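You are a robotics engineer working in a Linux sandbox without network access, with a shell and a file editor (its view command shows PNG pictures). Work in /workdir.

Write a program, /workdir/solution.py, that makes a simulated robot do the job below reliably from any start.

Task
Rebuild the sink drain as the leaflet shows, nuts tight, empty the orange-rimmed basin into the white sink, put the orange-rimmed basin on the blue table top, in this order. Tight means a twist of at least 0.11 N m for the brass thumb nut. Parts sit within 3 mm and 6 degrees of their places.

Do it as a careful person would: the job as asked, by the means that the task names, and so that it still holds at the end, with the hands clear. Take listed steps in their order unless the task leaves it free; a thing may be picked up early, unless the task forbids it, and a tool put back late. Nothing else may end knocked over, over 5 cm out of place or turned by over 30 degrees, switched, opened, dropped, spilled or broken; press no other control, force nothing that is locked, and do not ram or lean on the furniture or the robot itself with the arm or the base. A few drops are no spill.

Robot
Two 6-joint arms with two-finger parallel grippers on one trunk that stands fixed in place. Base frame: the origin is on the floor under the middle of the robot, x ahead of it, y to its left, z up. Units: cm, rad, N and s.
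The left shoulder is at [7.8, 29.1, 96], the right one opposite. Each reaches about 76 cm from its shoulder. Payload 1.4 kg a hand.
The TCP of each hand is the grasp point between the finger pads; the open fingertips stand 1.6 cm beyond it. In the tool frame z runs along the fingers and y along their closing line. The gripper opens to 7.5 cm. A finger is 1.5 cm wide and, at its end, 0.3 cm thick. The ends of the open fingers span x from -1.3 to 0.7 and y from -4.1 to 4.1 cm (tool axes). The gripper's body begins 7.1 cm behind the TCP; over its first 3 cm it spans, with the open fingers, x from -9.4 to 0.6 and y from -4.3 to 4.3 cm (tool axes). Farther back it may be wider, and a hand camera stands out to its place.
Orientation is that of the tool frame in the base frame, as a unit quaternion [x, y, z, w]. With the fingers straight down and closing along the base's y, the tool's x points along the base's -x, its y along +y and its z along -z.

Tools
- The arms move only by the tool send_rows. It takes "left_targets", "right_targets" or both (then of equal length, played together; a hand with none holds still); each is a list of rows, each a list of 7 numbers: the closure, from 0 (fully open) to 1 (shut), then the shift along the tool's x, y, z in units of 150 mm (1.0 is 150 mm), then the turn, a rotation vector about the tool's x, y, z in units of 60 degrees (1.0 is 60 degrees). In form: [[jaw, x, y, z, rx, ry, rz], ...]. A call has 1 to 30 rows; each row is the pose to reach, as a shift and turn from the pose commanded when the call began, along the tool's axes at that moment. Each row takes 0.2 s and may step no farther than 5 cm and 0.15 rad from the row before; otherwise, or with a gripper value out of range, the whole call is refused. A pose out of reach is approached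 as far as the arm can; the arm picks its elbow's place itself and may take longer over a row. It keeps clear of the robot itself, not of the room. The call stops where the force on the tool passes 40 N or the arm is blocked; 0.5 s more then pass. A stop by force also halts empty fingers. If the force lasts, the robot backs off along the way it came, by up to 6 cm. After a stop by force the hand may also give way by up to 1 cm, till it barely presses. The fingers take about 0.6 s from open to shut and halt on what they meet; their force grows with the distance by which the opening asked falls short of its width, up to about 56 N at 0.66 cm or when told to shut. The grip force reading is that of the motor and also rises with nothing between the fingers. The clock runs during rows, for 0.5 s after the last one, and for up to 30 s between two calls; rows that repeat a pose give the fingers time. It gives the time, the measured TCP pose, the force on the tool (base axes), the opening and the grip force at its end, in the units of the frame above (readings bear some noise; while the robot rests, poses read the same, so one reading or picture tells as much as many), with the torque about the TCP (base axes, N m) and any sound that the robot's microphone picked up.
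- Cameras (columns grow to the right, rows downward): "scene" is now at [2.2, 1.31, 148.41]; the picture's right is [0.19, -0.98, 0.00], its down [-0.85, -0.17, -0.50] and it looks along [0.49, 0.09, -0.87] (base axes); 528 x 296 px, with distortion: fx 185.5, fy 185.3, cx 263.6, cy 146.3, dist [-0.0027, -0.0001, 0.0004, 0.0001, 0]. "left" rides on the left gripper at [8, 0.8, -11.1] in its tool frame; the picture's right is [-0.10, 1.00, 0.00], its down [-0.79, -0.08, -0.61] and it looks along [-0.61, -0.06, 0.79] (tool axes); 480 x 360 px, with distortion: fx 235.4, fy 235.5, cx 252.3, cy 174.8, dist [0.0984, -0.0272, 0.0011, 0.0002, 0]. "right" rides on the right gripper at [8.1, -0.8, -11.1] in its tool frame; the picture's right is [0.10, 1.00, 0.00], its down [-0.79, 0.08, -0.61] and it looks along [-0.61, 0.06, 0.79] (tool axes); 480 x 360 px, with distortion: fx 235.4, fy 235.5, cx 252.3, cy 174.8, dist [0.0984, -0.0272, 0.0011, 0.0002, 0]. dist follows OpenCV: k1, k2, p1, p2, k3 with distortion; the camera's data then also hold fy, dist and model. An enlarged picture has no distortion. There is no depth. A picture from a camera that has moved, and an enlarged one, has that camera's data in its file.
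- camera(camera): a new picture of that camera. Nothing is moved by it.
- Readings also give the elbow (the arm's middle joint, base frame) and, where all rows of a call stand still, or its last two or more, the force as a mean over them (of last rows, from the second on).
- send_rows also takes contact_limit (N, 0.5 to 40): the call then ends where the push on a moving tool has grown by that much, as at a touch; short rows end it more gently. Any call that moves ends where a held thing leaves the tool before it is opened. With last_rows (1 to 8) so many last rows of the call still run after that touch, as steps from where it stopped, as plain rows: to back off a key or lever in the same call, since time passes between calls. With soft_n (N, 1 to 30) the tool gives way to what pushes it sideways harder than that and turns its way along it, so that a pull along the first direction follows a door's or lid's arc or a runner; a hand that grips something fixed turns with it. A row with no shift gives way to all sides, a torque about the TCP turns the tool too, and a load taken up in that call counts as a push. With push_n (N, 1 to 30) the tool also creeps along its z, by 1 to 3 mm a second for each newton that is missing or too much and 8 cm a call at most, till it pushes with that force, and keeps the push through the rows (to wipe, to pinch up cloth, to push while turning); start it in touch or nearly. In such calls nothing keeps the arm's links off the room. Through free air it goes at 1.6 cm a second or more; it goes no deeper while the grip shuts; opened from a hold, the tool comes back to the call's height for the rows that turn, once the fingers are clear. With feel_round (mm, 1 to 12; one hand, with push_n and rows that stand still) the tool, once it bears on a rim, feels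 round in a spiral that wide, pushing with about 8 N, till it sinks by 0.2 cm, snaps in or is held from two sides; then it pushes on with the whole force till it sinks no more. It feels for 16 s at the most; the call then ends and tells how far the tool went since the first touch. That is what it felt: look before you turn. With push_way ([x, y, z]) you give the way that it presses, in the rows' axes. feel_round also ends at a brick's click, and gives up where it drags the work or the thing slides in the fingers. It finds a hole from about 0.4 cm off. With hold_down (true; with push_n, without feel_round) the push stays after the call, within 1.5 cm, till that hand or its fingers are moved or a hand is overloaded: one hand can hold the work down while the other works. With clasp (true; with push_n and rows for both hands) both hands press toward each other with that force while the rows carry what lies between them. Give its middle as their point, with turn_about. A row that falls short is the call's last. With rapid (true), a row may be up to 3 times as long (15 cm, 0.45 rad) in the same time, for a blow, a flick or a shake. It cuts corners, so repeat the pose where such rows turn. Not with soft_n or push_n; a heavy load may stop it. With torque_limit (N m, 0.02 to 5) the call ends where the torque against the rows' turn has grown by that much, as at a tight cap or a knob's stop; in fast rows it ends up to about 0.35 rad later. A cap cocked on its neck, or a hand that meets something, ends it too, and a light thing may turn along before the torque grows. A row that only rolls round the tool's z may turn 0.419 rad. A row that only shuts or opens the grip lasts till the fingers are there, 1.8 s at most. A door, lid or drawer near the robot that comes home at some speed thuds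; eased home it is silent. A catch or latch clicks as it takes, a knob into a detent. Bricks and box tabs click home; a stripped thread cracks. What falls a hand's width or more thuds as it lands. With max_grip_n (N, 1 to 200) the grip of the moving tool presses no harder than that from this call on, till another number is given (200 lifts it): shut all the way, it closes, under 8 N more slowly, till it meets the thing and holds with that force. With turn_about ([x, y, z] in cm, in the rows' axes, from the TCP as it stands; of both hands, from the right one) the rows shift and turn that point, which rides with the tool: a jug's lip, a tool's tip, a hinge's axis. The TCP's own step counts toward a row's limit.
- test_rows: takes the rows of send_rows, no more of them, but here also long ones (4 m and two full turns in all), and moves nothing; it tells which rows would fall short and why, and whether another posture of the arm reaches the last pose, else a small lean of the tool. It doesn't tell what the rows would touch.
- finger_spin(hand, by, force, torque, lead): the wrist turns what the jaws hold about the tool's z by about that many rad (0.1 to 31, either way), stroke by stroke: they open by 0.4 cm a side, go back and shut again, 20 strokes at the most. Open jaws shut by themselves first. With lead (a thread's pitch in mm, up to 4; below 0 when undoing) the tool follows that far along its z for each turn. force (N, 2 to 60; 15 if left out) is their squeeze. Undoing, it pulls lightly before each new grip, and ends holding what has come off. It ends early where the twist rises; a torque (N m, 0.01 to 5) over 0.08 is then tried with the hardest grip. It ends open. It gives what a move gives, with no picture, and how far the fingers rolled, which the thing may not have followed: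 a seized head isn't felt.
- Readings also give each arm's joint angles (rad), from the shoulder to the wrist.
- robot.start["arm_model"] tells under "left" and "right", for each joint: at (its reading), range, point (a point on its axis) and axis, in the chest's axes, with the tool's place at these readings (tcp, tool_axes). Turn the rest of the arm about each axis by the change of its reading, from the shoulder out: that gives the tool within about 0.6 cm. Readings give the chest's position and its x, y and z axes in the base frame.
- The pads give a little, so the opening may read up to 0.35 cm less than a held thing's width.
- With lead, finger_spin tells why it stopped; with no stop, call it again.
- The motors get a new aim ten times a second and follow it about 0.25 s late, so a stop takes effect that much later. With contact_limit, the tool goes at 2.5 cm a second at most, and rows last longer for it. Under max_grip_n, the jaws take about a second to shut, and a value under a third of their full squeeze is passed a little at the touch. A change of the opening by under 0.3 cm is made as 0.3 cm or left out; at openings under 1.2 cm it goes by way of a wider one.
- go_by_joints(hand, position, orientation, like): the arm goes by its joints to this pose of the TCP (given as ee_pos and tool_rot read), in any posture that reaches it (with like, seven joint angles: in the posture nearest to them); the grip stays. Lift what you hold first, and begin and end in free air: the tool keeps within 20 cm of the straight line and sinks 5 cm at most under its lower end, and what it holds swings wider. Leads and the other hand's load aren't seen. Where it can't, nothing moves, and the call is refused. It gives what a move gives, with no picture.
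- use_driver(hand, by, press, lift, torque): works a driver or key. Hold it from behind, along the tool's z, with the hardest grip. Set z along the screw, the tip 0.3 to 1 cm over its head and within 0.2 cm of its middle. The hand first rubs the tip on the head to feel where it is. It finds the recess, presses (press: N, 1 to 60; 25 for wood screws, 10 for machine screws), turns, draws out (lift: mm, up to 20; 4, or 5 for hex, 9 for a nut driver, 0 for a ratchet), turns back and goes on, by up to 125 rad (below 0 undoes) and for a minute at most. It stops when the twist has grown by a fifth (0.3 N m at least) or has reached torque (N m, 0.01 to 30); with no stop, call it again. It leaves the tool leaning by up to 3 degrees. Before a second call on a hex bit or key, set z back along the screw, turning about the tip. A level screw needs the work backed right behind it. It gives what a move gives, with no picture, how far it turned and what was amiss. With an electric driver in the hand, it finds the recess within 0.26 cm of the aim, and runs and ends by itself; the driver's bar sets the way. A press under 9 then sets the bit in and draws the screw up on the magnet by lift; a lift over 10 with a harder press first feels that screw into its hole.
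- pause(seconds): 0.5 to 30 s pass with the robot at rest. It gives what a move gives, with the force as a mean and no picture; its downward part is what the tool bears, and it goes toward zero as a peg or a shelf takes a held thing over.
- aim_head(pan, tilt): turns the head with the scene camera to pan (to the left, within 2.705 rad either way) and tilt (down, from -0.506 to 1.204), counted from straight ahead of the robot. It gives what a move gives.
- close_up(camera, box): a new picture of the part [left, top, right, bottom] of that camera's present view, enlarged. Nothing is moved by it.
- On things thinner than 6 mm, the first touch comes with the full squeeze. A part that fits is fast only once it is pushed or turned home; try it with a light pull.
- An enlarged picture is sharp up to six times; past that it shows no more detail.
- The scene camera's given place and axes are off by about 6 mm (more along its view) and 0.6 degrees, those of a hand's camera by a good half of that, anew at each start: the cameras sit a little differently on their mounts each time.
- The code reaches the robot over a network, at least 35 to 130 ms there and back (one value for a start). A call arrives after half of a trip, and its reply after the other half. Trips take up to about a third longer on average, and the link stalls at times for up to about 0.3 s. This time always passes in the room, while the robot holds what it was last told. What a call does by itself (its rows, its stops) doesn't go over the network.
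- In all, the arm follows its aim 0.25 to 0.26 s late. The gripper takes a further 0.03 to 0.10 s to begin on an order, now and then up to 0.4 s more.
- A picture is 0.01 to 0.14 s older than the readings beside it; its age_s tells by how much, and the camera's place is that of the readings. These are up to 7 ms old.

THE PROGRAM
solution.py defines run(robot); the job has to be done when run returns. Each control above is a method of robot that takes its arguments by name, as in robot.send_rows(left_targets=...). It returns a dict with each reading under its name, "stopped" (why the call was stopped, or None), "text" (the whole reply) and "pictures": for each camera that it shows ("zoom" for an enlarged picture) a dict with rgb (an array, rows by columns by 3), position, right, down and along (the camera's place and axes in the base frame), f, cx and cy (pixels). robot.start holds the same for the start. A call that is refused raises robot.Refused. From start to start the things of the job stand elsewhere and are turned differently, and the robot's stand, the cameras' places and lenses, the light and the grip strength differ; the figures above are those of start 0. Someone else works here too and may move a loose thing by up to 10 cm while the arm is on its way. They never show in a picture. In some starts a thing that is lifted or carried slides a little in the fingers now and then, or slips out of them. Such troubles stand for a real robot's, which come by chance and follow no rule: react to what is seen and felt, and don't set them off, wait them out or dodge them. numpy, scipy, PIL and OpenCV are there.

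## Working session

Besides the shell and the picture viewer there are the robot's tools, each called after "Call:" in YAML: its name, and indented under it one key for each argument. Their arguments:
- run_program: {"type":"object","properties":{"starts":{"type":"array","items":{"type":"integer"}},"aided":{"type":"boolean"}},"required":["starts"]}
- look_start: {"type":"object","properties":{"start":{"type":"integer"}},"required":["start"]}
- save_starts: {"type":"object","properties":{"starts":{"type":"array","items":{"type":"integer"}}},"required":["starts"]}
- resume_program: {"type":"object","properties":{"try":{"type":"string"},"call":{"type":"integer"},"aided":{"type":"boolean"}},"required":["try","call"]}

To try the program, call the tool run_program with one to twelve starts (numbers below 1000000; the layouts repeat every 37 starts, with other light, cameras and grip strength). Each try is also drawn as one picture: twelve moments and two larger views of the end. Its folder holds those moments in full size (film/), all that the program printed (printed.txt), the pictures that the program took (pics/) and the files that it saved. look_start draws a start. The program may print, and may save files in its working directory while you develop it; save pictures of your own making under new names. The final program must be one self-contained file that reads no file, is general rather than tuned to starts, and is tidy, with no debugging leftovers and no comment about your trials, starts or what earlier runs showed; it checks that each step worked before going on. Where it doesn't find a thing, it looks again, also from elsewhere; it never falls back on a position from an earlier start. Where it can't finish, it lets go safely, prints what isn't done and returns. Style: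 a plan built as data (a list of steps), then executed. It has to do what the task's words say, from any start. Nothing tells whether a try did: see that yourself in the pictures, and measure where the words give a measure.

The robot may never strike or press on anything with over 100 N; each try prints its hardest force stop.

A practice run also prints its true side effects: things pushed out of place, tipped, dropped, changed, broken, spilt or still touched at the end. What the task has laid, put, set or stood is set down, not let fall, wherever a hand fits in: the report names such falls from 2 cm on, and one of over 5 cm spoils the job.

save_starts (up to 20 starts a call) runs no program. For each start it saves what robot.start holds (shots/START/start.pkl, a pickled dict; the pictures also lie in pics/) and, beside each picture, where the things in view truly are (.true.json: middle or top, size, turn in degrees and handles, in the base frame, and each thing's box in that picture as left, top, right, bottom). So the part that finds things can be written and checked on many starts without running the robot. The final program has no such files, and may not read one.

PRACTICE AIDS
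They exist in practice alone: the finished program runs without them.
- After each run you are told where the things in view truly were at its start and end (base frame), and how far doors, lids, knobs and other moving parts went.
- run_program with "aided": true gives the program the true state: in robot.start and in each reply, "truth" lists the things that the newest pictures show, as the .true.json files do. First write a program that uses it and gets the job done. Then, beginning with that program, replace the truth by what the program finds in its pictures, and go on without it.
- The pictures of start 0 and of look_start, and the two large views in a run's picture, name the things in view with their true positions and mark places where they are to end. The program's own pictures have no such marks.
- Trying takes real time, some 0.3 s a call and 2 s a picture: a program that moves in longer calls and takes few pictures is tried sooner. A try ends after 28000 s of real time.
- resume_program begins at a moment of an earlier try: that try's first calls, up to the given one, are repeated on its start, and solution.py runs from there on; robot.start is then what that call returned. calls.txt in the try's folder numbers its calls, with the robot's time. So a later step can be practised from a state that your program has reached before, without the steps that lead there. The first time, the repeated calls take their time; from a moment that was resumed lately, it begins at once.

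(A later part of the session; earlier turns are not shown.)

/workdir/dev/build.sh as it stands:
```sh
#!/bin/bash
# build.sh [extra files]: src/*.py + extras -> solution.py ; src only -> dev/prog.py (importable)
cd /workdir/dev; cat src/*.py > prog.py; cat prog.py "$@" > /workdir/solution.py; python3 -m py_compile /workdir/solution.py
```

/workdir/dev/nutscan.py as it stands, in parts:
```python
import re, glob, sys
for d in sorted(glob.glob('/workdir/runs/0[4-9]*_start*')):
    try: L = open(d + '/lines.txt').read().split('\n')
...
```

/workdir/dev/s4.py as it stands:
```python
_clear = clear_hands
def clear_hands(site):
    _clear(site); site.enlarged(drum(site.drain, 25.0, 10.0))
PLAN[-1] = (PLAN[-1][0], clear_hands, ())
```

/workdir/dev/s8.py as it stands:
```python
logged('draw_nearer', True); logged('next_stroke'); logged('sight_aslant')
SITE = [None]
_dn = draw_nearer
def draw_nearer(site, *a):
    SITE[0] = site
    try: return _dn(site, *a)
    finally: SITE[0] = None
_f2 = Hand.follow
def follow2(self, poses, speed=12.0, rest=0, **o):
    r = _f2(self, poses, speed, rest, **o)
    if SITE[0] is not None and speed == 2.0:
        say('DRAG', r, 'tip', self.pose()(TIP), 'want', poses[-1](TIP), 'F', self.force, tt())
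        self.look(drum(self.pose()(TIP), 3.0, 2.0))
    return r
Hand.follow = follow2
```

```bash
cd /workdir/dev; ./build.sh dbg.py wrap.py s4.py s8.py; python3 -c "import ast;ast.parse(open('/workdir/solution.py').read())"
```

```text
(no output)
```

Call:
run_program:
  starts: [128,130,46,131,132,133,134,136]
  aided: true

```text
start 128: the program ran to its end; ended at 1056 s after 508 calls; force stops 0; side effects: none; picture: runs/066_start128/film.png
truly, at the start (base frame, cm): teal trap cup middle [39.5, 50.1, 76.0], turned 70.0 degrees; orange float ball middle [26.2, 3.9, 75.5], turned -119.0 degrees; black seal ring middle [30.2, 19.0, 74.4], turned 134.0 degrees; blue dip funnel middle [45.5, 19.9, 75.7], turned -81.0 degrees; yellow hair sieve middle [58.5, 16.5, 74.7], turned 14.0 degrees; cream drain grate middle [54.1, 40.6, 75.1], turned 153.0 degrees; brass thumb nut middle [50.8, 26.8, 74.7], turned -169.0 degrees; brass thumb nut middle [37.0, 13.5, 74.7], turned -174.0 degrees; orange-rimmed basin middle [48.8, -46.6, 79.8], turned -20.0 degrees; blue table top top [57.9, -5.0, 74.0], turned -90.0 degrees; grey ball rest middle [30.9, 28.0, 74.2], turned -90.0 degrees
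truly, at the end (base frame, cm): teal trap cup middle [46.9, -5.1, 61.3], turned 16.0 degrees; orange float ball middle [47.0, -5.2, 60.8], turned 165.0 degrees; black seal ring middle [46.9, -5.1, 64.5], turned 124.0 degrees; blue dip funnel middle [47.0, -5.0, 64.0], turned -100.0 degrees; yellow hair sieve middle [47.0, -5.1, 65.5], turned 33.0 degrees; cream drain grate middle [46.9, -4.9, 67.5], turned 91.0 degrees; brass thumb nut middle [46.9, -8.9, 67.5], turned 131.0 degrees; brass thumb nut middle [46.9, -1.1, 67.5], turned 103.0 degrees; orange-rimmed basin middle [48.3, -47.2, 79.8], turned -24.0 degrees; blue table top top [57.9, -5.0, 74.0], turned -90.0 degrees; grey ball rest middle [30.9, 28.0, 74.2], turned -90.0 degrees
truly, parts that move: long wall tap lever turns from 0 (shut) to 80 (open) degrees: 0 at the start, 0 to 0 on the way, 0 at the end
[508 1055s p101] DONE

start 130: the program ran to its end; ended at 1116 s after 556 calls; force stops 0; side effects: none; picture: runs/066_start130/film.png
truly, at the start (base frame, cm): teal trap cup middle [24.3, 34.7, 76.0], turned 168.0 degrees; orange float ball middle [34.1, 28.9, 75.1], turned 121.0 degrees; black seal ring middle [23.6, 14.4, 74.4], turned -109.0 degrees; blue dip funnel middle [33.7, 11.1, 75.7], turned -25.0 degrees; yellow hair sieve middle [47.5, 17.4, 74.7], turned -174.0 degrees; cream drain grate middle [48.3, 38.4, 75.1], turned -144.0 degrees; brass thumb nut middle [29.7, 40.8, 74.7], turned -169.0 degrees; brass thumb nut middle [21.3, 8.4, 74.7], turned -79.0 degrees; orange-rimmed basin middle [44.2, -48.0, 79.8], turned -124.0 degrees; blue table top top [52.9, -10.0, 74.0], turned -90.0 degrees; grey ball rest middle [25.9, 23.0, 74.2], turned -90.0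 degrees
truly, at the end (base frame, cm): orange float ball middle [41.9, -9.9, 60.8], turned 88.0 degrees; black seal ring middle [41.8, -10.0, 64.5], turned 87.0 degrees; blue dip funnel middle [41.8, -10.0, 64.0], turned -39.0 degrees; yellow hair sieve middle [41.8, -10.0, 65.5], turned 156.0 degrees; cream drain grate middle [41.9, -9.9, 67.5], turned 91.0 degrees; brass thumb nut middle [41.9, -13.9, 67.5], turned 66.0 degrees; brass thumb nut middle [41.9, -6.1, 67.5], turned 148.0 degrees; orange-rimmed basin middle [43.8, -48.8, 79.8], turned -128.0 degrees; blue table top top [52.9, -10.0, 74.0], turned -90.0 degrees; grey ball rest middle [25.9, 23.0, 74.2], turned -90.0 degrees
[556 1116s p106] DONE

start 46: the program ran to its end; ended at 1101 s after 547 calls; force stops 0; side effects: none; picture: runs/066_start46/film.png
truly, at the start (base frame, cm): teal trap cup middle [20.7, 32.9, 76.0], turned -152.0 degrees; orange float ball middle [20.3, 12.1, 75.1], turned 147.0 degrees; black seal ring middle [27.4, 11.5, 74.4], turned -89.0 degrees; blue dip funnel middle [45.1, 24.1, 75.7], turned 81.0 degrees; yellow hair sieve middle [40.5, 10.3, 74.7], turned 49.0 degrees; cream drain grate middle [36.8, 36.1, 75.1], turned -108.0 degrees; brass thumb nut middle [25.2, 19.5, 74.7], turned 179.0 degrees; brass thumb nut middle [27.7, 27.3, 74.7], turned 4.0 degrees; orange-rimmed basin middle [43.7, -50.5, 79.8], turned 29.0 degrees; blue table top top [47.9, -10.0, 74.0], turned -90.0 degrees; grey ball rest middle [20.9, 23.0, 74.2], turned -90.0 degrees
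truly, at the end (base frame, cm): teal trap cup middle [36.9, -9.9, 61.3], turned -85.0 degrees; orange float ball middle [37.1, -10.0, 60.8], turned 133.0 degrees; black seal ring middle [37.0, -10.1, 64.5], turned -141.0 degrees; blue dip funnel middle [37.1, -10.1, 64.0], turned 37.0 degrees; yellow hair sieve middle [36.9, -10.0, 65.5], turned 10.0 degrees; cream drain grate middle [36.9, -10.1, 67.5], turned -89.0 degrees; brass thumb nut middle [36.9, -6.1, 67.5], turned -136.0 degrees; brass thumb nut middle [36.9, -13.9, 67.5], turned -5.0 degrees; orange-rimmed basin middle [43.5, -51.2, 79.8], turned 25.0 degrees; blue table top top [47.9, -10.0, 74.0], turned -90.0 degrees; grey ball rest middle [20.9, 23.0, 74.2], turned -90.0 degrees
truly, parts that move: long wall tap lever turns from 0 (shut) to 80 (open) degrees: 0 at the start, 0 to 0 on the way, 0 at the end
Going at it again, as the ring does not stand where it was seen.
[547 1101s p107] DONE

start 131: the program ran to its end; ended at 1098 s after 533 calls; force stops 0; side effects: none; picture: runs/066_start131/film.png
truly, at the start (base frame, cm): teal trap cup middle [44.8, 24.8, 76.0], turned -76.0 degrees; orange float ball middle [60.4, 17.1, 75.1], turned -17.0 degrees; black seal ring middle [42.0, 16.5, 74.4], turned -130.0 degrees; blue dip funnel middle [57.3, 29.8, 75.7], turned -62.0 degrees; yellow hair sieve middle [30.6, 18.5, 74.7], turned -19.0 degrees; cream drain grate middle [51.4, 43.6, 75.1], turned 80.0 degrees; brass thumb nut middle [46.1, 30.4, 74.7], turned 178.0 degrees; brass thumb nut middle [55.9, 16.4, 74.7], turned 165.0 degrees; orange-rimmed basin middle [53.1, -43.9, 79.8], turned 15.0 degrees; blue table top top [62.9, -5.0, 74.0], turned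 -90.0 degrees; grey ball rest middle [35.9, 28.0, 74.2], turned -90.0 degrees
truly, at the end (base frame, cm): teal trap cup middle [51.8, -5.1, 61.3], turned -89.0 degrees; black seal ring middle [51.8, -5.1, 64.5], turned -134.0 degrees; blue dip funnel middle [51.9, -5.1, 64.0], turned -98.0 degrees; yellow hair sieve middle [51.8, -5.0, 65.5], turned -42.0 degrees; cream drain grate middle [51.9, -5.1, 67.5], turned 90.0 degrees; brass thumb nut middle [51.9, -8.9, 67.5], turned 120.0 degrees; brass thumb nut middle [51.9, -1.1, 67.5], turned 114.0 degrees; orange-rimmed basin middle [53.0, -44.5, 79.8], turned 12.0 degrees; blue table top top [62.9, -5.0, 74.0], turned -90.0 degrees; grey ball rest middle [35.9, 28.0, 74.2], turned -90.0 degrees
truly, parts that move: long wall tap lever turns from 0 (shut) to 80 (open) degrees: 0 at the start, 0 to 0 on the way, 0 at the end
[533 1098s p101] DONE

start 132: the program ran to its end; ended at 1017 s after 500 calls; force stops 0; side effects: none; picture: runs/066_start132/film.png
truly, at the start (base frame, cm): teal trap cup middle [55.3, 26.7, 76.0], turned 176.0 degrees; orange float ball middle [22.6, 50.6, 75.1], turned 100.0 degrees; black seal ring middle [27.0, 31.0, 74.4], turned 53.0 degrees; blue dip funnel middle [48.1, 57.6, 75.7], turned 110.0 degrees; yellow hair sieve middle [48.1, 27.0, 74.7], turned 5.0 degrees; cream drain grate middle [52.4, 38.1, 75.1], turned -93.0 degrees; brass thumb nut middle [34.6, 41.8, 74.7], turned -99.0 degrees; brass thumb nut middle [41.4, 32.6, 74.7], turned 134.0 degrees; orange-rimmed basin middle [50.0, -36.9, 79.8], turned 6.0 degrees; blue table top top [52.9, 5.0, 74.0], turned -90.0 degrees; grey ball rest middle [25.9, 38.0, 74.2], turned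 -90.0 degrees
truly, at the end (base frame, cm): teal trap cup middle [41.9, 5.0, 61.3], turned 157.0 degrees; black seal ring middle [41.9, 4.9, 64.5], turned -77.0 degrees; blue dip funnel middle [41.9, 5.0, 64.0], turned 41.0 degrees; yellow hair sieve middle [41.9, 4.9, 65.5], turned 19.0 degrees; cream drain grate middle [41.9, 5.0, 67.5], turned -89.0 degrees; brass thumb nut middle [41.9, 1.1, 67.5], turned -179.0 degrees; brass thumb nut middle [41.9, 8.9, 67.5], turned 85.0 degrees; orange-rimmed basin middle [49.6, -37.6, 79.8], turned 2.0 degrees; blue table top top [52.9, 5.0, 74.0], turned -90.0 degrees; grey ball rest middle [25.9, 38.0, 74.2], turned -90.0 degrees
[500 1017s p101] DONE

start 133: the program ran to its end; ended at 1116 s after 563 calls; force stops 0; side effects: none; picture: runs/066_start133/film.png
truly, at the start (base frame, cm): teal trap cup middle [36.9, 47.1, 76.0], turned -90.0 degrees; orange float ball middle [28.6, 40.4, 75.1], turned 111.0 degrees; black seal ring middle [51.1, 19.9, 74.4], turned -139.0 degrees; blue dip funnel middle [50.0, 39.7, 75.7], turned -170.0 degrees; yellow hair sieve middle [35.5, 33.0, 74.7], turned -47.0 degrees; cream drain grate middle [34.6, 20.6, 75.1], turned -178.0 degrees; brass thumb nut middle [22.0, 31.6, 74.7], turned 163.0 degrees; brass thumb nut middle [55.3, 28.2, 74.7], turned -42.0 degrees; orange-rimmed basin middle [50.5, -46.7, 79.8], turned -58.0 degrees; blue table top top [52.9, -5.0, 74.0], turned -90.0 degrees; grey ball rest middle [25.9, 28.0, 74.2], turned -90.0 degrees
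truly, at the end (base frame, cm): teal trap cup middle [41.9, -5.0, 61.3], turned -128.0 degrees; orange float ball middle [41.7, -5.0, 60.8], turned 47.0 degrees; black seal ring middle [41.8, -5.1, 64.5], turned 166.0 degrees; blue dip funnel middle [41.9, -5.1, 64.0], turned 129.0 degrees; yellow hair sieve middle [41.8, -5.1, 65.5], turned -102.0 degrees; cream drain grate middle [41.9, -4.9, 67.5], turned 92.0 degrees; brass thumb nut middle [41.9, -8.9, 67.5], turned 111.0 degrees; brass thumb nut middle [41.9, -1.1, 67.5], turned -95.0 degrees; orange-rimmed basin middle [50.5, -47.3, 79.8], turned -60.0 degrees; blue table top top [52.9, -5.0, 74.0], turned -90.0 degrees; grey ball rest middle [25.9, 28.0, 74.2], turned -90.0 degrees
Going at it again, as the nut slipped out of the fingers.
Going at it again, as the nut does not stand where it was seen.
[563 1115s p115] DONE

start 134: the program ran to its end; ended at 1144 s after 577 calls; force stops 0; side effects: none; picture: runs/066_start134/film.png
truly, at the start (base frame, cm): teal trap cup middle [26.7, 53.2, 76.0], turned 82.0 degrees; orange float ball middle [50.3, 25.9, 75.1], turned 170.0 degrees; black seal ring middle [36.5, 31.1, 74.4], turned -81.0 degrees; blue dip funnel middle [27.9, 29.1, 75.7], turned 2.0 degrees; yellow hair sieve middle [49.2, 39.1, 74.7], turned 137.0 degrees; cream drain grate middle [48.2, 56.2, 75.1], turned -63.0 degrees; brass thumb nut middle [63.7, 46.3, 74.7], turned -106.0 degrees; brass thumb nut middle [45.4, 28.7, 74.7], turned 147.0 degrees; orange-rimmed basin middle [45.5, -35.5, 79.8], turned -119.0 degrees; blue table top top [57.9, 5.0, 74.0], turned -90.0 degrees; grey ball rest middle [30.9, 38.0, 74.2], turned -90.0 degrees
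truly, at the end (base frame, cm): teal trap cup middle [46.8, 4.9, 61.3], turned -3.0 degrees; orange float ball middle [46.8, 5.0, 60.8], turned 124.0 degrees; black seal ring middle [46.8, 5.0, 64.5], turned -47.0 degrees; blue dip funnel middle [47.0, 5.0, 64.0], turned -12.0 degrees; yellow hair sieve middle [47.0, 4.9, 65.5], turned 82.0 degrees; cream drain grate middle [47.0, 4.9, 67.5], turned -89.0 degrees; brass thumb nut middle [46.9, 1.1, 67.5], turned -176.0 degrees; brass thumb nut middle [46.9, 8.9, 67.5], turned 100.0 degrees; orange-rimmed basin middle [45.2, -36.1, 79.8], turned -122.0 degrees; blue table top top [57.9, 5.0, 74.0], turned -90.0 degrees; grey ball rest middle [30.9, 38.0, 74.2], turned -90.0 degrees
Going at it again, as the ring does not stand where it was seen.
Going at it again, as the funnel does not stand where it was seen.
[577 1144s p114] DONE

start 136: the program ran to its end; ended at 1019 s after 506 calls; force stops 0; side effects: none; picture: runs/066_start136/film.png
truly, at the start (base frame, cm): teal trap cup middle [27.6, 39.6, 76.0], turned 160.0 degrees; orange float ball middle [21.6, 9.8, 75.5], turned 0.0 degrees; black seal ring middle [33.2, 23.4, 74.4], turned 15.0 degrees; blue dip funnel middle [52.9, 14.2, 75.7], turned 131.0 degrees; yellow hair sieve middle [40.5, 15.2, 74.7], turned 99.0 degrees; cream drain grate middle [51.4, 27.1, 75.1], turned -153.0 degrees; brass thumb nut middle [35.8, 36.1, 74.7], turned -79.0 degrees; brass thumb nut middle [38.0, 39.6, 74.7], turned 171.0 degrees; orange-rimmed basin middle [42.2, -43.2, 79.8], turned -124.0 degrees; blue table top top [52.9, -5.0, 74.0], turned -90.0 degrees; grey ball rest middle [25.9, 28.0, 74.2], turned -90.0 degrees
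truly, at the end (base frame, cm): teal trap cup middle [41.8, -5.1, 61.3], turned 90.0 degrees; orange float ball middle [41.7, -5.1, 60.8], turned -19.0 degrees; black seal ring middle [41.8, -4.9, 64.5], turned -39.0 degrees; blue dip funnel middle [41.9, -5.1, 64.0], turned 106.0 degrees; yellow hair sieve middle [41.9, -5.1, 65.5], turned 47.0 degrees; cream drain grate middle [41.8, -5.0, 67.5], turned 91.0 degrees; brass thumb nut middle [41.9, -1.1, 67.5], turned 175.0 degrees; brass thumb nut middle [41.9, -8.9, 67.5], turned 88.0 degrees; orange-rimmed basin middle [43.2, -45.3, 79.8], turned -133.0 degrees; blue table top top [52.9, -5.0, 74.0], turned -90.0 degrees; grey ball rest middle [25.9, 28.0, 74.2], turned -90.0 degrees
truly, parts that move: long wall tap lever turns from 0 (shut) to 80 (open) degrees: 0 at the start, 0 to 0 on the way, 0 at the end
Going at it again, as the basin slid in the fingers.
[506 1019s p104] DONE
```

```bash
cd /workdir; sed -i 's/0\[4-9\]\*_start\*/%s_start*/; s/_start\*'"'"'))/_start*'"'"' % sys.argv[1]))/' dev/nutscan.py; python3 dev/nutscan.py 066; grep -h " stroke " runs/066_start{128,130,46}/lines.txt | cut -c1-110 | awk 'NR%2==0' | head -60
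```

```text
066_start128 ('L', '0.30', '0.74') ..............SS tot 2182 z 67.5 [(28, 4), (74, 2)]
066_start128 ('R', '0.30', '1.87') .............SS tot 2179 z 67.5 [(152, 126), (21, 3)]
066_start130 ('L', '0.30', '0.60') .............SS tot 2179 z 67.5 [(156, 129), (21, 1)]
066_start130 ('R', '0.30', '1.80') ..............SS tot 2180 z 67.5 [(35, 6), (82, 2)]
066_start131 ('R', '0.46', '1.67') ................SS tot 2193 z 67.5 [(21, 22), (73, 9)]
066_start131 ('R', '0.30', '1.84') ..............SS tot 2179 z 67.5 [(29, 5), (76, 1)]
066_start132 ('L', '0.30', '0.84') .............SS tot 2180 z 67.5 [(141, 115), (8, 3)]
066_start132 ('L', '0.30', '0.69') .............SS tot 2176 z 67.5 [(129, 121), (2, 0)]
066_start133 ('L', '0.30', '0.68') .............SS tot 2182 z 67.5 [(131, 123), (44, 4)]
066_start133 ('L', '0.30', '0.57') .............SS tot 2181 z 67.5 [(145, 138), (15, 3)]
066_start134 ('L', '0.30', '0.91') .............SS tot 2181 z 67.5 [(128, 122), (2, 4)]
066_start134 ('L', '0.30', '0.78') .............SS tot 2178 z 67.5 [(128, 121), (2, 3)]
066_start136 ('L', '0.30', '0.69') ..........S....SS tot 2181 z 67.5 [(25, 3), (43, 13), (89, 2)]
066_start136 ('L', '0.30', '0.58') .............SS tot 2178 z 67.5 [(123, 115), (35, 3)]
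066_start46 ('L', '0.30', '0.55') ..............SS tot 2183 z 67.5 [(29, 4), (77, 3)]
066_start46 ('L', '0.30', '0.35') ..............SS tot 2178 z 67.5 [(68, 34), (25, 1)]
[323 494s p78] stroke True heading -2.06 gap 1.69 grip 25 T [0.02, -0.04, 0.06] F [-3.  1.  0.] z 67.43 nut[50
[329 522s p78] stroke True heading -2.06 gap 1.69 grip 25 T [0.07, 0.2, 0.04] F [-1.  0.  1.] z 67.35 nut[50.8
[335 552s p78] stroke True heading -2.07 gap 1.69 grip 24 T [0.05, 0.11, -0.02] F [-1.  1.  1.] z 67.46 nut[50
[341 580s p78] stroke True heading -2.06 gap 1.69 grip 22 T [0.09, 0.07, 0.01] F [-1. -0.  0.] z 67.53 nut[50.
[347 610s p78] stroke True heading -2.06 gap 1.69 grip 25 T [0.0, -0.04, 0.03] F [-2.  2. -1.] z 67.35 nut[50.
[353 639s p78] stroke True heading -2.06 gap 1.67 grip 24 T [-0.04, -0.1, 0.02] F [-5.  3.  2.] z 67.43 nut[50
[359 671s p78] stroke True heading -2.05 gap 1.58 grip 24 T [0.14, 0.08, 0.12] F [ 0. -1. -0.] z 67.37 nut[50.
[365 686s p78] stroke False heading -0.55 gap 1.60 grip 24 T [0.07, 0.02, -0.04] F [1. 0. 0.] z 67.35 nut[50.8
[412 775s p87] stroke True heading -0.93 gap 1.69 grip 26 T [-0.05, -0.02, 0.05] F [-0. -0. -0.] z 67.64 nut[4
[418 804s p87] stroke True heading -0.93 gap 1.69 grip 25 T [-0.01, 0.04, 0.04] F [-2. -1. -0.] z 67.51 nut[46
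[424 834s p87] stroke True heading -0.93 gap 1.69 grip 25 T [-0.08, 0.15, 0.02] F [1. 1. 1.] z 67.62 nut[46.9 
[430 863s p87] stroke True heading -0.93 gap 1.69 grip 25 T [-0.09, 0.26, 0.04] F [3. 1. 0.] z 67.60 nut[46.9 
[436 894s p87] stroke True heading -0.92 gap 1.69 grip 25 T [-0.01, 0.23, 0.07] F [ 3.  2. -0.] z 67.56 nut[46
[442 923s p87] stroke True heading -0.93 gap 1.69 grip 26 T [0.03, -0.01, 0.05] F [-3. -2.  1.] z 67.34 nut[46
[448 955s p87] stroke False heading -0.79 gap 1.58 grip 24 T [0.01, 0.12, -0.06] F [2. 1. 2.] z 67.53 nut[46.9
[368 546s p83] stroke True heading -2.20 gap 1.61 grip 22 T [0.15, 0.01, 0.06] F [-1.  1.  1.] z 67.70 nut[29.
[374 576s p83] stroke True heading -2.19 gap 1.61 grip 26 T [-0.05, -0.1, 0.06] F [-5.  3.  0.] z 67.59 nut[29
[380 605s p83] stroke True heading -2.19 gap 1.61 grip 27 T [-0.04, -0.01, 0.05] F [ 1. -1.  0.] z 67.73 nut[2
[386 634s p83] stroke True heading -2.20 gap 1.59 grip 27 T [0.08, 0.2, 0.03] F [ 2. -2.  0.] z 67.44 nut[29.7
[392 663s p83] stroke True heading -2.20 gap 1.61 grip 25 T [0.18, 0.1, 0.01] F [ 2. -1. -0.] z 67.35 nut[29.7
[398 692s p83] stroke True heading -2.19 gap 1.59 grip 25 T [0.16, 0.19, 0.04] F [-2. -0.  0.] z 67.34 nut[29.
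[404 721s p83] stroke True heading -2.19 gap 1.59 grip 25 T [0.13, 0.17, 0.04] F [ 4. -5. -0.] z 67.46 nut[29.
[410 746s p83] stroke False heading 0.24 gap 1.59 grip 25 T [0.04, 0.0, -0.06] F [-2.  2.  1.] z 67.36 nut[29.
[457 834s p92] stroke True heading -1.01 gap 1.68 grip 28 T [-0.1, 0.17, 0.03] F [ 1.  2. -1.] z 67.70 nut[ 41
[463 863s p92] stroke True heading -1.01 gap 1.71 grip 22 T [-0.02, 0.0, 0.04] F [ 1. -0. -0.] z 67.50 nut[ 41
[469 892s p92] stroke True heading -1.00 gap 1.71 grip 22 T [0.02, 0.17, 0.01] F [ 3. -1.  1.] z 67.60 nut[ 41
[475 921s p92] stroke True heading -1.00 gap 1.69 grip 22 T [-0.03, 0.12, 0.07] F [ 0. -1.  0.] z 67.56 nut[ 4
[481 950s p92] stroke True heading -1.00 gap 1.69 grip 22 T [0.02, 0.03, 0.04] F [-1. -2.  0.] z 67.51 nut[ 41
[487 980s p92] stroke True heading -1.01 gap 1.68 grip 21 T [0.06, -0.06, 0.09] F [-2. -2. -0.] z 67.51 nut[ 4
[493 1011s p92] stroke True heading -1.01 gap 1.61 grip 24 T [0.02, -0.02, 0.09] F [-2. -2. -0.] z 67.43 nut[ 
[499 1026s p92] stroke False heading 0.37 gap 1.62 grip 26 T [0.07, -0.01, -0.04] F [-1. -0.  1.] z 67.46 nut[
[355 541s p84] stroke True heading -2.25 gap 1.69 grip 22 T [0.02, 0.02, -0.02] F [ 2. -2.  0.] z 67.68 nut[36
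[361 570s p84] stroke True heading -2.25 gap 1.69 grip 22 T [0.02, 0.08, 0.05] F [-1.  2. -1.] z 67.45 nut[36.
[367 600s p84] stroke True heading -2.25 gap 1.69 grip 22 T [0.06, 0.1, 0.07] F [ 2. -1. -0.] z 67.36 nut[36.9
[373 629s p84] stroke True heading -2.24 gap 1.67 grip 28 T [0.21, 0.06, 0.02] F [-0.  0. -0.] z 67.49 nut[36.
[379 658s p84] stroke True heading -2.25 gap 1.69 grip 22 T [0.0, -0.01, 0.03] F [-3.  2.  0.] z 67.27 nut[36.
[385 687s p84] stroke True heading -2.25 gap 1.69 grip 22 T [0.07, 0.07, 0.04] F [-1.  0.  1.] z 67.37 nut[36.
[391 718s p84] stroke True heading -2.24 gap 1.60 grip 24 T [0.07, 0.08, 0.13] F [-1. -2.  2.] z 67.45 nut[36.
[397 733s p84] stroke False heading -0.79 gap 1.61 grip 24 T [0.04, -0.05, -0.07] F [-1. -0.  0.] z 67.28 nut[
[447 815s p93] stroke True heading -2.34 gap 1.69 grip 28 T [0.01, 0.04, 0.05] F [-2.  2. -0.] z 67.43 nut[36.
[453 843s p93] stroke True heading -2.34 gap 1.65 grip 27 T [0.0, 0.16, 0.01] F [ 1. -2.  1.] z 67.37 nut[36.9
[459 872s p93] stroke True heading -2.34 gap 1.60 grip 27 T [-0.02, -0.05, 0.02] F [-2.  2. -1.] z 67.53 nut[3
[465 901s p93] stroke True heading -2.34 gap 1.61 grip 22 T [-0.03, 0.08, 0.09] F [-3.  4. -0.] z 67.49 nut[36
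[471 930s p93] stroke True heading -2.34 gap 1.61 grip 27 T [0.02, 0.04, 0.04] F [-2.  3.  0.] z 67.26 nut[36.
[477 960s p93] stroke True heading -2.33 gap 1.69 grip 22 T [0.13, 0.06, 0.01] F [ 0. -1.  0.] z 67.30 nut[36.
[483 989s p93] stroke True heading -2.34 gap 1.69 grip 27 T [0.01, 0.0, 0.0] F [-4.  6.  1.] z 67.31 nut[36.9 
[489 1008s p93] stroke False heading -0.09 gap 1.60 grip 25 T [0.07, -0.04, -0.05] F [-1.  2.  0.] z 67.30 nut
```

```bash
cd /workdir; awk '/===== empty/{f=1} f' runs/066_start136/lines.txt | grep -v "fit#" | cut -c1-230 | head -70
```

```text
[423 892s p85] ===== empty the basin into the sink
[423 892s p85] > grip_basin 
[426 900s p86] < find_basin  = [ 41.77 -42.49  74.  ]  basin[ 42.2 -43.2  79.8] y-124.0 t0
[429 904s p87] < plan_pour  R [ 42.37 -43.42  73.9 ] 0.99 = (2.26 (-2.62 -1.18 4.00)) (1.5s) basin[ 42.2 -43.2  79.8] y-124.0 t0
[431 911s p87] creep r tip [ 32.43 -30.76  87.03] miss [-0.22 -0.28  0.11] F [ 0. -0.  1.] gap 4.98  basin[ 42.2 -43.2  79.8] y-124.0 t0
[433 912s p88] creep r tip [ 32.3  -31.67  86.37] miss [-0.   -0.08  0.08] F [2. 1. 1.] gap 4.98  basin[ 42.2 -43.2  79.8] y-124.0 t0
[434 914s p88] creep r tip [ 33.26 -32.65  84.94] miss [-0.2  -0.04 -0.07] F [0. 0. 1.] gap 4.98  basin[ 42.2 -43.2  79.8] y-124.0 t0
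[435 915s p88] creep r tip [ 33.83 -33.67  83.35] miss [-0.    0.05 -0.08] F [-1.  0.  0.] gap 4.98  basin[ 42.2 -43.2  79.8] y-124.0 t0
[436 917s p88] creep r tip [ 34.63 -34.42  81.75] miss [-0.11 -0.05  0.09] F [-0.  0.  1.] gap 4.98  basin[ 42.2 -43.2  79.8] y-124.0 t0
[437 918s p88] creep r tip [ 35.03 -35.19  80.51] miss [0.07 0.02 0.13] F [0. 0. 0.] gap 4.98  basin[ 42.2 -43.2  79.8] y-124.0 t0
[438 919s p88] set_gap r 0.00 -> 1.94 60N basin[ 41.7 -43.6  80.5] y-126.0 t4
[438 919s p88] < grip_basin = (-2.62 -1.18 4.00) (1.8s) basin[ 41.7 -43.6  80.5] y-126.0 t4
[439 921s p88] carry True n2 miss [0.1  0.03 0.14] 0.005 lag 1.9 F [-1.  1. -2.] gap 1.94 w 4.2 held [ 41.75 -43.46  74.24] ax[ 0.  -0.2] basin[ 41.7 -43.6  80.6] y-126.0 t5
[440 922s p88] carry True n2 miss [0.1  0.04 0.09] 0.007 lag 3.5 F [ 2.  0. -5.] gap 1.94 w 4.2 held [ 41.75 -43.5   74.34] ax[-0.2 -0.1] basin[ 41.7 -43.7  80.6] y-126.0 t5
[441 922s p88] carry True n2 miss [-0.09  0.09 -0.01] 0.022 lag 5.0 F [-1.  1. -7.] gap 2.14 w 4.2 held [ 41.99 -43.67  75.84] ax[-0.9  0.6] basin[ 41.8 -43.9  81.4] y-127.0 t3
[442 924s p88] carry True n3 miss [-0.03  0.24 -0.2 ] 0.025 lag 5.0 F [ 0. -0. -8.] gap 1.98 w 4.2 held [ 41.89 -43.88  77.35] ax[-0.8  0.8] basin[ 41.6 -44.6  80.2] y-129.0 t2
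[443 924s p89] sight_basin_held sup 0.53 seen 0.29 swing [ 3.8 -7.1  0.1] tilt 6.8 basin[ 41.6 -44.6  80.2] y-129.0 t2
[444 926s p89] carry True n8 miss [-1.23  0.21 -1.62] 0.075 lag 2.2 F [-1.  0.  1.] gap 1.82 w 2.8 held [ 43.58 -43.79  81.74] ax[-4.2  0.9] basin[ 43.  -45.   81.3] y-133.0 t10
[445 926s p90] TROUBLE the basin slid in the fingers basin[ 43.  -45.1  81.4] y-133.0 t10
[445 926s p90] sight_basin_held sup 0.00 seen 0.00 swing [ 3.8 -7.1  0.1] tilt 4.3 basin[ 43.  -45.1  81.4] y-133.0 t10
[445 926s p90] > set_basin_down 
[446 928s p90] carry True n8 miss [-2.41  1.17 -3.83] 0.186 lag 0.7 F [-1.  2.  6.] gap 1.84 w 2.8 held [ 44.94 -45.53  80.72] ax[-8.4  6.2] basin[ 44.5 -46.8  80.6] y-134.0 t5
[447 929s p90] carry True n2 miss [-2.4  1.1 -3.8] 0.180 lag 2.0 F [0. 2. 5.] gap 1.84 w 2.8 held [ 44.98 -45.43  80.38] ax[-7.6  6.8] basin[ 44.5 -46.7  80.4] y-133.0 t4
[448 930s p90] carry True n2 miss [-2.36  0.95 -3.47] 0.165 lag 3.0 F [2. 1. 5.] gap 1.86 w 2.8 held [ 44.99 -45.13  79.87] ax[-6.6  6.7] basin[ 44.5 -46.6  80.2] y-133.0 t2
[449 931s p90] carry True n2 miss [-2.2  0.7 -2.9] 0.151 lag 3.7 F [3. 1. 5.] gap 1.88 w 2.8 held [ 44.95 -44.64  79.1 ] ax[-5.6  6.3] basin[ 44.5 -46.3  79.9] y-132.0 t1
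[450 932s p90] set_gap r 5.00 -> 5.02 2N basin[ 44.5 -46.2  79.8] y-131.0 t0
[451 935s p90] < set_basin_down = None  basin[ 42.5 -44.3  79.8] y-129.0 t0
[451 935s p90] > grip_basin 
[453 940s p91] < find_basin  = [ 42.04 -43.63  74.  ]  basin[ 42.5 -44.3  79.8] y-129.0 t0
[456 945s p92] < plan_pour  R [ 42.65 -44.58  73.91] 0.89 = (2.26 (-2.62 -1.18 4.00)) (1.5s) basin[ 42.5 -44.3  79.8] y-129.0 t0
[458 951s p92] creep r tip [ 32.65 -31.94  87.07] miss [-0.16 -0.27  0.09] F [-1.  1.  2.] gap 4.98  basin[ 42.5 -44.3  79.8] y-129.0 t0
[460 952s p93] creep r tip [ 32.62 -32.72  86.48] miss [-0.09 -0.2   0.  ] F [0. 1. 1.] gap 4.98  basin[ 42.5 -44.3  79.8] y-129.0 t0
[461 954s p93] creep r tip [ 33.41 -33.8   84.89] miss [-0.11 -0.07 -0.  ] F [-1.  0.  1.] gap 4.98  basin[ 42.5 -44.3  79.8] y-129.0 t0
[462 956s p93] creep r tip [ 34.01 -34.89  83.25] miss [0.05 0.09 0.06] F [ 0.  1. -0.] gap 4.98  basin[ 42.5 -44.3  79.8] y-129.0 t0
[463 957s p93] creep r tip [ 34.7  -35.67  81.91] miss [ 0.06  0.03 -0.04] F [-0.  0. -0.] gap 4.98  basin[ 42.5 -44.3  79.8] y-129.0 t0
[464 958s p93] creep r tip [ 35.29 -36.31  80.71] miss [ 0.04 -0.03 -0.03] F [0. 1. 3.] gap 4.98  basin[ 42.5 -44.3  79.8] y-129.0 t0
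[465 960s p93] set_gap r 0.00 -> 1.88 60N basin[ 41.9 -44.8  80.6] y-132.0 t5
[465 960s p93] < grip_basin = (-2.62 -1.18 4.00) (1.8s) basin[ 41.9 -44.8  80.6] y-132.0 t5
[466 961s p93] carry True n2 miss [ 0.11 -0.12  0.2 ] 0.009 lag 1.7 F [-1. -1.  2.] gap 1.88 w 2.8 held [ 41.98 -44.42  74.14] ax[ 0.3 -0.4] basin[ 41.9 -44.8  80.6] y-132.0 t5
[467 962s p93] carry True n2 miss [ 0.04 -0.05  0.15] 0.009 lag 3.0 F [-2.  1.  2.] gap 1.88 w 2.8 held [ 42.01 -44.53  74.2 ] ax[ 0.5 -0.2] basin[ 42.  -44.9  80.6] y-132.0 t5
[468 963s p93] carry True n2 miss [ 0.59 -0.07  0.73] 0.029 lag 5.2 F [ 1. -0. -6.] gap 1.88 w 2.8 held [ 41.32 -44.48  74.64] ax[ 1.6 -0.4] basin[ 41.3 -44.9  80.9] y-132.0 t4
[469 964s p93] carry True n3 miss [ 0.7  -0.13  0.83] 0.030 lag 5.4 F [ 0. -0. -9.] gap 1.88 w 2.8 held [ 41.2  -44.41  75.82] ax[ 1.6 -0.5] basin[ 41.2 -44.8  82. ] y-132.0 t4
[470 964s p94] sight_basin_held sup 0.50 seen 0.22 swing [-1.5  3.6  0.1] tilt 2.4 basin[ 41.2 -44.8  82. ] y-132.0 t4
[471 965s p94] carry True n3 miss [ 0.41 -0.14  0.59] 0.017 lag 5.5 F [ 1.  0. -9.] gap 1.88 w 3.4 held [ 41.61 -44.43  78.71] ax[ 1. -0.] basin[ 41.4 -44.7  84.1] y-132.0 t2
[472 965s p95] sight_basin_held sup 0.52 seen 0.22 swing [-1.6  3.6  0.1] tilt 0.9 basin[ 41.3 -44.7  84. ] y-132.0 t2
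[473 967s p95] carry True n8 miss [0.39 0.17 0.47] 0.018 lag 3.8 F [-2. -2. -7.] gap 1.88 w 3.3 held [ 40.77 -31.99  78.69] ax[ 0.9 -0.3] basin[ 40.7 -32.4  84.1] y-128.0 t2
[474 967s p96] sight_basin_held sup 0.57 seen 0.22 swing [-1.5  3.6  0.1] tilt 1.0 basin[ 40.7 -32.4  84.1] y-128.0 t2
[475 970s p96] carry True n8 miss [ 0.15 -0.01  0.42] 0.019 lag 3.2 F [-2. -3. -6.] gap 1.88 w 3.3 held [ 40.14 -19.06  78.6 ] ax[ 0.8 -0.6] basin[ 40.1 -19.5  84. ] y-125.0 t2
[476 970s p97] sight_basin_held sup 0.57 seen 0.22 swing [-1.5  3.6  0.1] tilt 1.0 basin[ 40.1 -19.5  83.9] y-125.0 t2
[477 972s p97] carry True n8 miss [ 0.14 -0.18  0.13] 0.019 lag 3.2 F [-1. -4. -6.] gap 1.88 w 3.3 held [39.18 -6.25 78.74] ax[ 0.9 -0.7] basin[39.3 -6.8 83.9] y-122.0 t2
[478 972s p98] sight_basin_held sup 0.54 seen 0.22 swing [-1.4  3.6  0. ] tilt 1.1 basin[39.3 -6.8 83.9] y-122.0 t2
[479 974s p98] carry True n7 miss [ 0.14 -0.19  0.19] 0.022 lag 3.7 F [-0. -4. -6.] gap 1.88 w 3.3 held [38.41  4.91 78.56] ax[ 0.8 -1. ] basin[38.7  4.4 83.5] y-119.0 t1
[480 974s p99] sight_basin_held sup 0.52 seen 0.22 swing [-1.5  3.6  0.1] tilt 1.4 basin[38.7  4.3 83.5] y-119.0 t2
[481 976s p99] carry True n5 miss [ 0.24 -0.35  0.7 ] 0.015 lag 4.0 F [ 1.  3. -7.] gap 1.88 w 3.3 held [35.82 11.05 77.92] ax[  8.2 -18.6] basin[36.7  8.9 82.3] y-120.0 t18
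[482 976s p100] sight_basin_held sup 0.50 seen 0.22 swing [-1.5  3.5  0.1] tilt 20.8 basin[36.7  8.9 82.3] y-120.0 t18
[483 977s p100] carry True n5 miss [ 0.32 -0.33  0.44] 0.015 lag 4.3 F [ 0.  2. -7.] gap 1.88 w 3.3 held [33.99 15.09 82.99] ax[ 14.8 -34.4] basin[35.5 11.4 86.3] y-125.0 t38
[484 977s p101] sight_basin_held sup 0.50 seen 0.22 swing [ 0.2  4.1 -0. ] tilt 39.5 basin[35.5 11.4 86.3] y-125.0 t38
[486 986s p101] carry True n36 miss [-0.01  0.04 -0.16] 0.006 lag 1.6 F [ 0. -1. -0.] gap 1.86 w 3.3 held [37.58  7.15 86.59] ax[ 22.  -52.9] basin[40.   1.6 86. ] y-157.0 t88
[488 990s p102] sight_basin_held sup 0.51 seen 0.22 swing [-1.4  3.8  0. ] tilt 90.1 basin[40.   1.6 86. ] y-157.0 t88
[488 990s p102] CHECK 12 call 488
[488 990s p102] ===== put the basin on the table top
[488 990s p102] > set_basin_down 
[489 991s p102] carry True n4 miss [ 0.11  0.   -0.08] 0.010 lag 2.2 F [ 1. -0. -3.] gap 1.86 w 0.0 held [35.55 11.91 87.3 ] ax[ 21.1 -50.8] basin[37.9  6.4 88. ] y-143.0 t71
[490 992s p102] carry True n4 miss [ 0.05  0.12 -0.03] 0.013 lag 2.1 F [-1. -1. -4.] gap 1.86 w 0.0 held [34.73 13.88 85.97] ax[ 18.6 -44.9] basin[36.8  9.  88.1] y-133.0 t55
[491 994s p102] carry True n4 miss [-0.01 -0.   -0.1 ] 0.011 lag 1.6 F [-1. -3. -2.] gap 1.86 w 0.0 held [34.49 14.79 83.63] ax[ 14.2 -34.5] basin[36.2 11.  87.1] y-125.0 t38
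[492 995s p102] carry True n5 miss [-0.03 -0.05 -0.15] 0.010 lag 1.2 F [ 0.  2. -2.] gap 1.84 w 0.0 held [36.13 10.68 78.81] ax[  7.7 -18.6] basin[37.3  8.4 83.2] y-122.0 t18
[493 997s p102] carry True n5 miss [-0.17  0.01 -0.2 ] 0.011 lag 1.2 F [-1. -2. -2.] gap 1.84 w 0.0 held [38.76  4.62 79.09] ax[ 0.3 -0.6] basin[39.2  4.1 84. ] y-120.0 t1
[494 999s p102] carry True n8 miss [0.06 0.26 0.12] 0.007 lag 1.3 F [ 0.  3. -3.] gap 1.84 w 0.0 held [39.54 -8.36 79.05] ax[-0.3  0. ] basin[39.7 -8.6 84.2] y-123.0 t2
[495 1001s p102] carry True n8 miss [-0.15 -0.05  0.07] 0.006 lag 1.2 F [ 0.  1. -2.] gap 1.84 w 0.0 held [ 40.57 -20.81  79.2 ] ax[-0.   0.3] basin[ 40.6 -21.   84.5] y-127.0 t2
[496 1004s p102] carry True n8 miss [-0.15  0.05  0.17] 0.004 lag 1.5 F [ 0.  1. -1.] gap 1.82 w 0.0 held [ 41.47 -33.58  79.2 ] ax[0.  0.2] basin[ 41.6 -33.8  83.8] y-130.0 t0
```

```bash
cd /workdir/dev; ./build.sh; python3 unused.py; cp ../solution.py sol_v67.py; cp -r src src_v67; wc -l ../solution.py; grep -n "truth\|pickle\|open(\|say(" ../solution.py; head -30 ../solution.py; awk 'length>120' ../solution.py | wc -l
```

```text
2436 lines; >120: 0 >130: 0 120
2435 ../solution.py
"""Rebuild a sink drain from its loose parts, then empty a basin into the sink.

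Lengths are in cm and angles in rad, in the robot's base frame.  The arms do not stand where they
are read to, so each is first calibrated on the drain with its own camera, and every grip and fit
is aimed by matching the known circles of the parts to the edges in that camera's pictures.
"""
from dataclasses import dataclass
from functools import lru_cache

import cv2
import numpy as np
from scipy.optimize import least_squares
from scipy.spatial import ConvexHull
from scipy.spatial.transform import Rotation

# ------------------------------------------------------------------ the workplace

TABLE_Z = 74.0
RIM_Z = 74.4
FLOOR_Z = 67.0                          # of the sink, level with the drain's flange
SINK_INNER = np.array([19.3, 15.2])     # half sizes about the drain
SINK_OUTER = np.array([21.3, 17.2])
TABLE_FRONT, TABLE_BACK, TABLE_SIDE = 24.0, 45.0, 64.0      # the top's edges, from the drain
TAP = np.array([15.0, -6.0, 27.0])      # the spout's end, from the drain
FLANGE_RADIUS = 5.6
BORE = [(4.82, 0.0), (3.05, -0.6), (2.6, -2.85)]        # radius and height of the drain's steps
CUP_MOUTH = (1.76, -3.7)                # the same of the seated trap cup's rim
MIDDLE = np.zeros(3)                    # places in the drain, from its middle
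STUDS = np.array([[0.0, 3.9, 0.0], [0.0, -3.9, 0.0]])
STUD_TOP = 1.05
0
```

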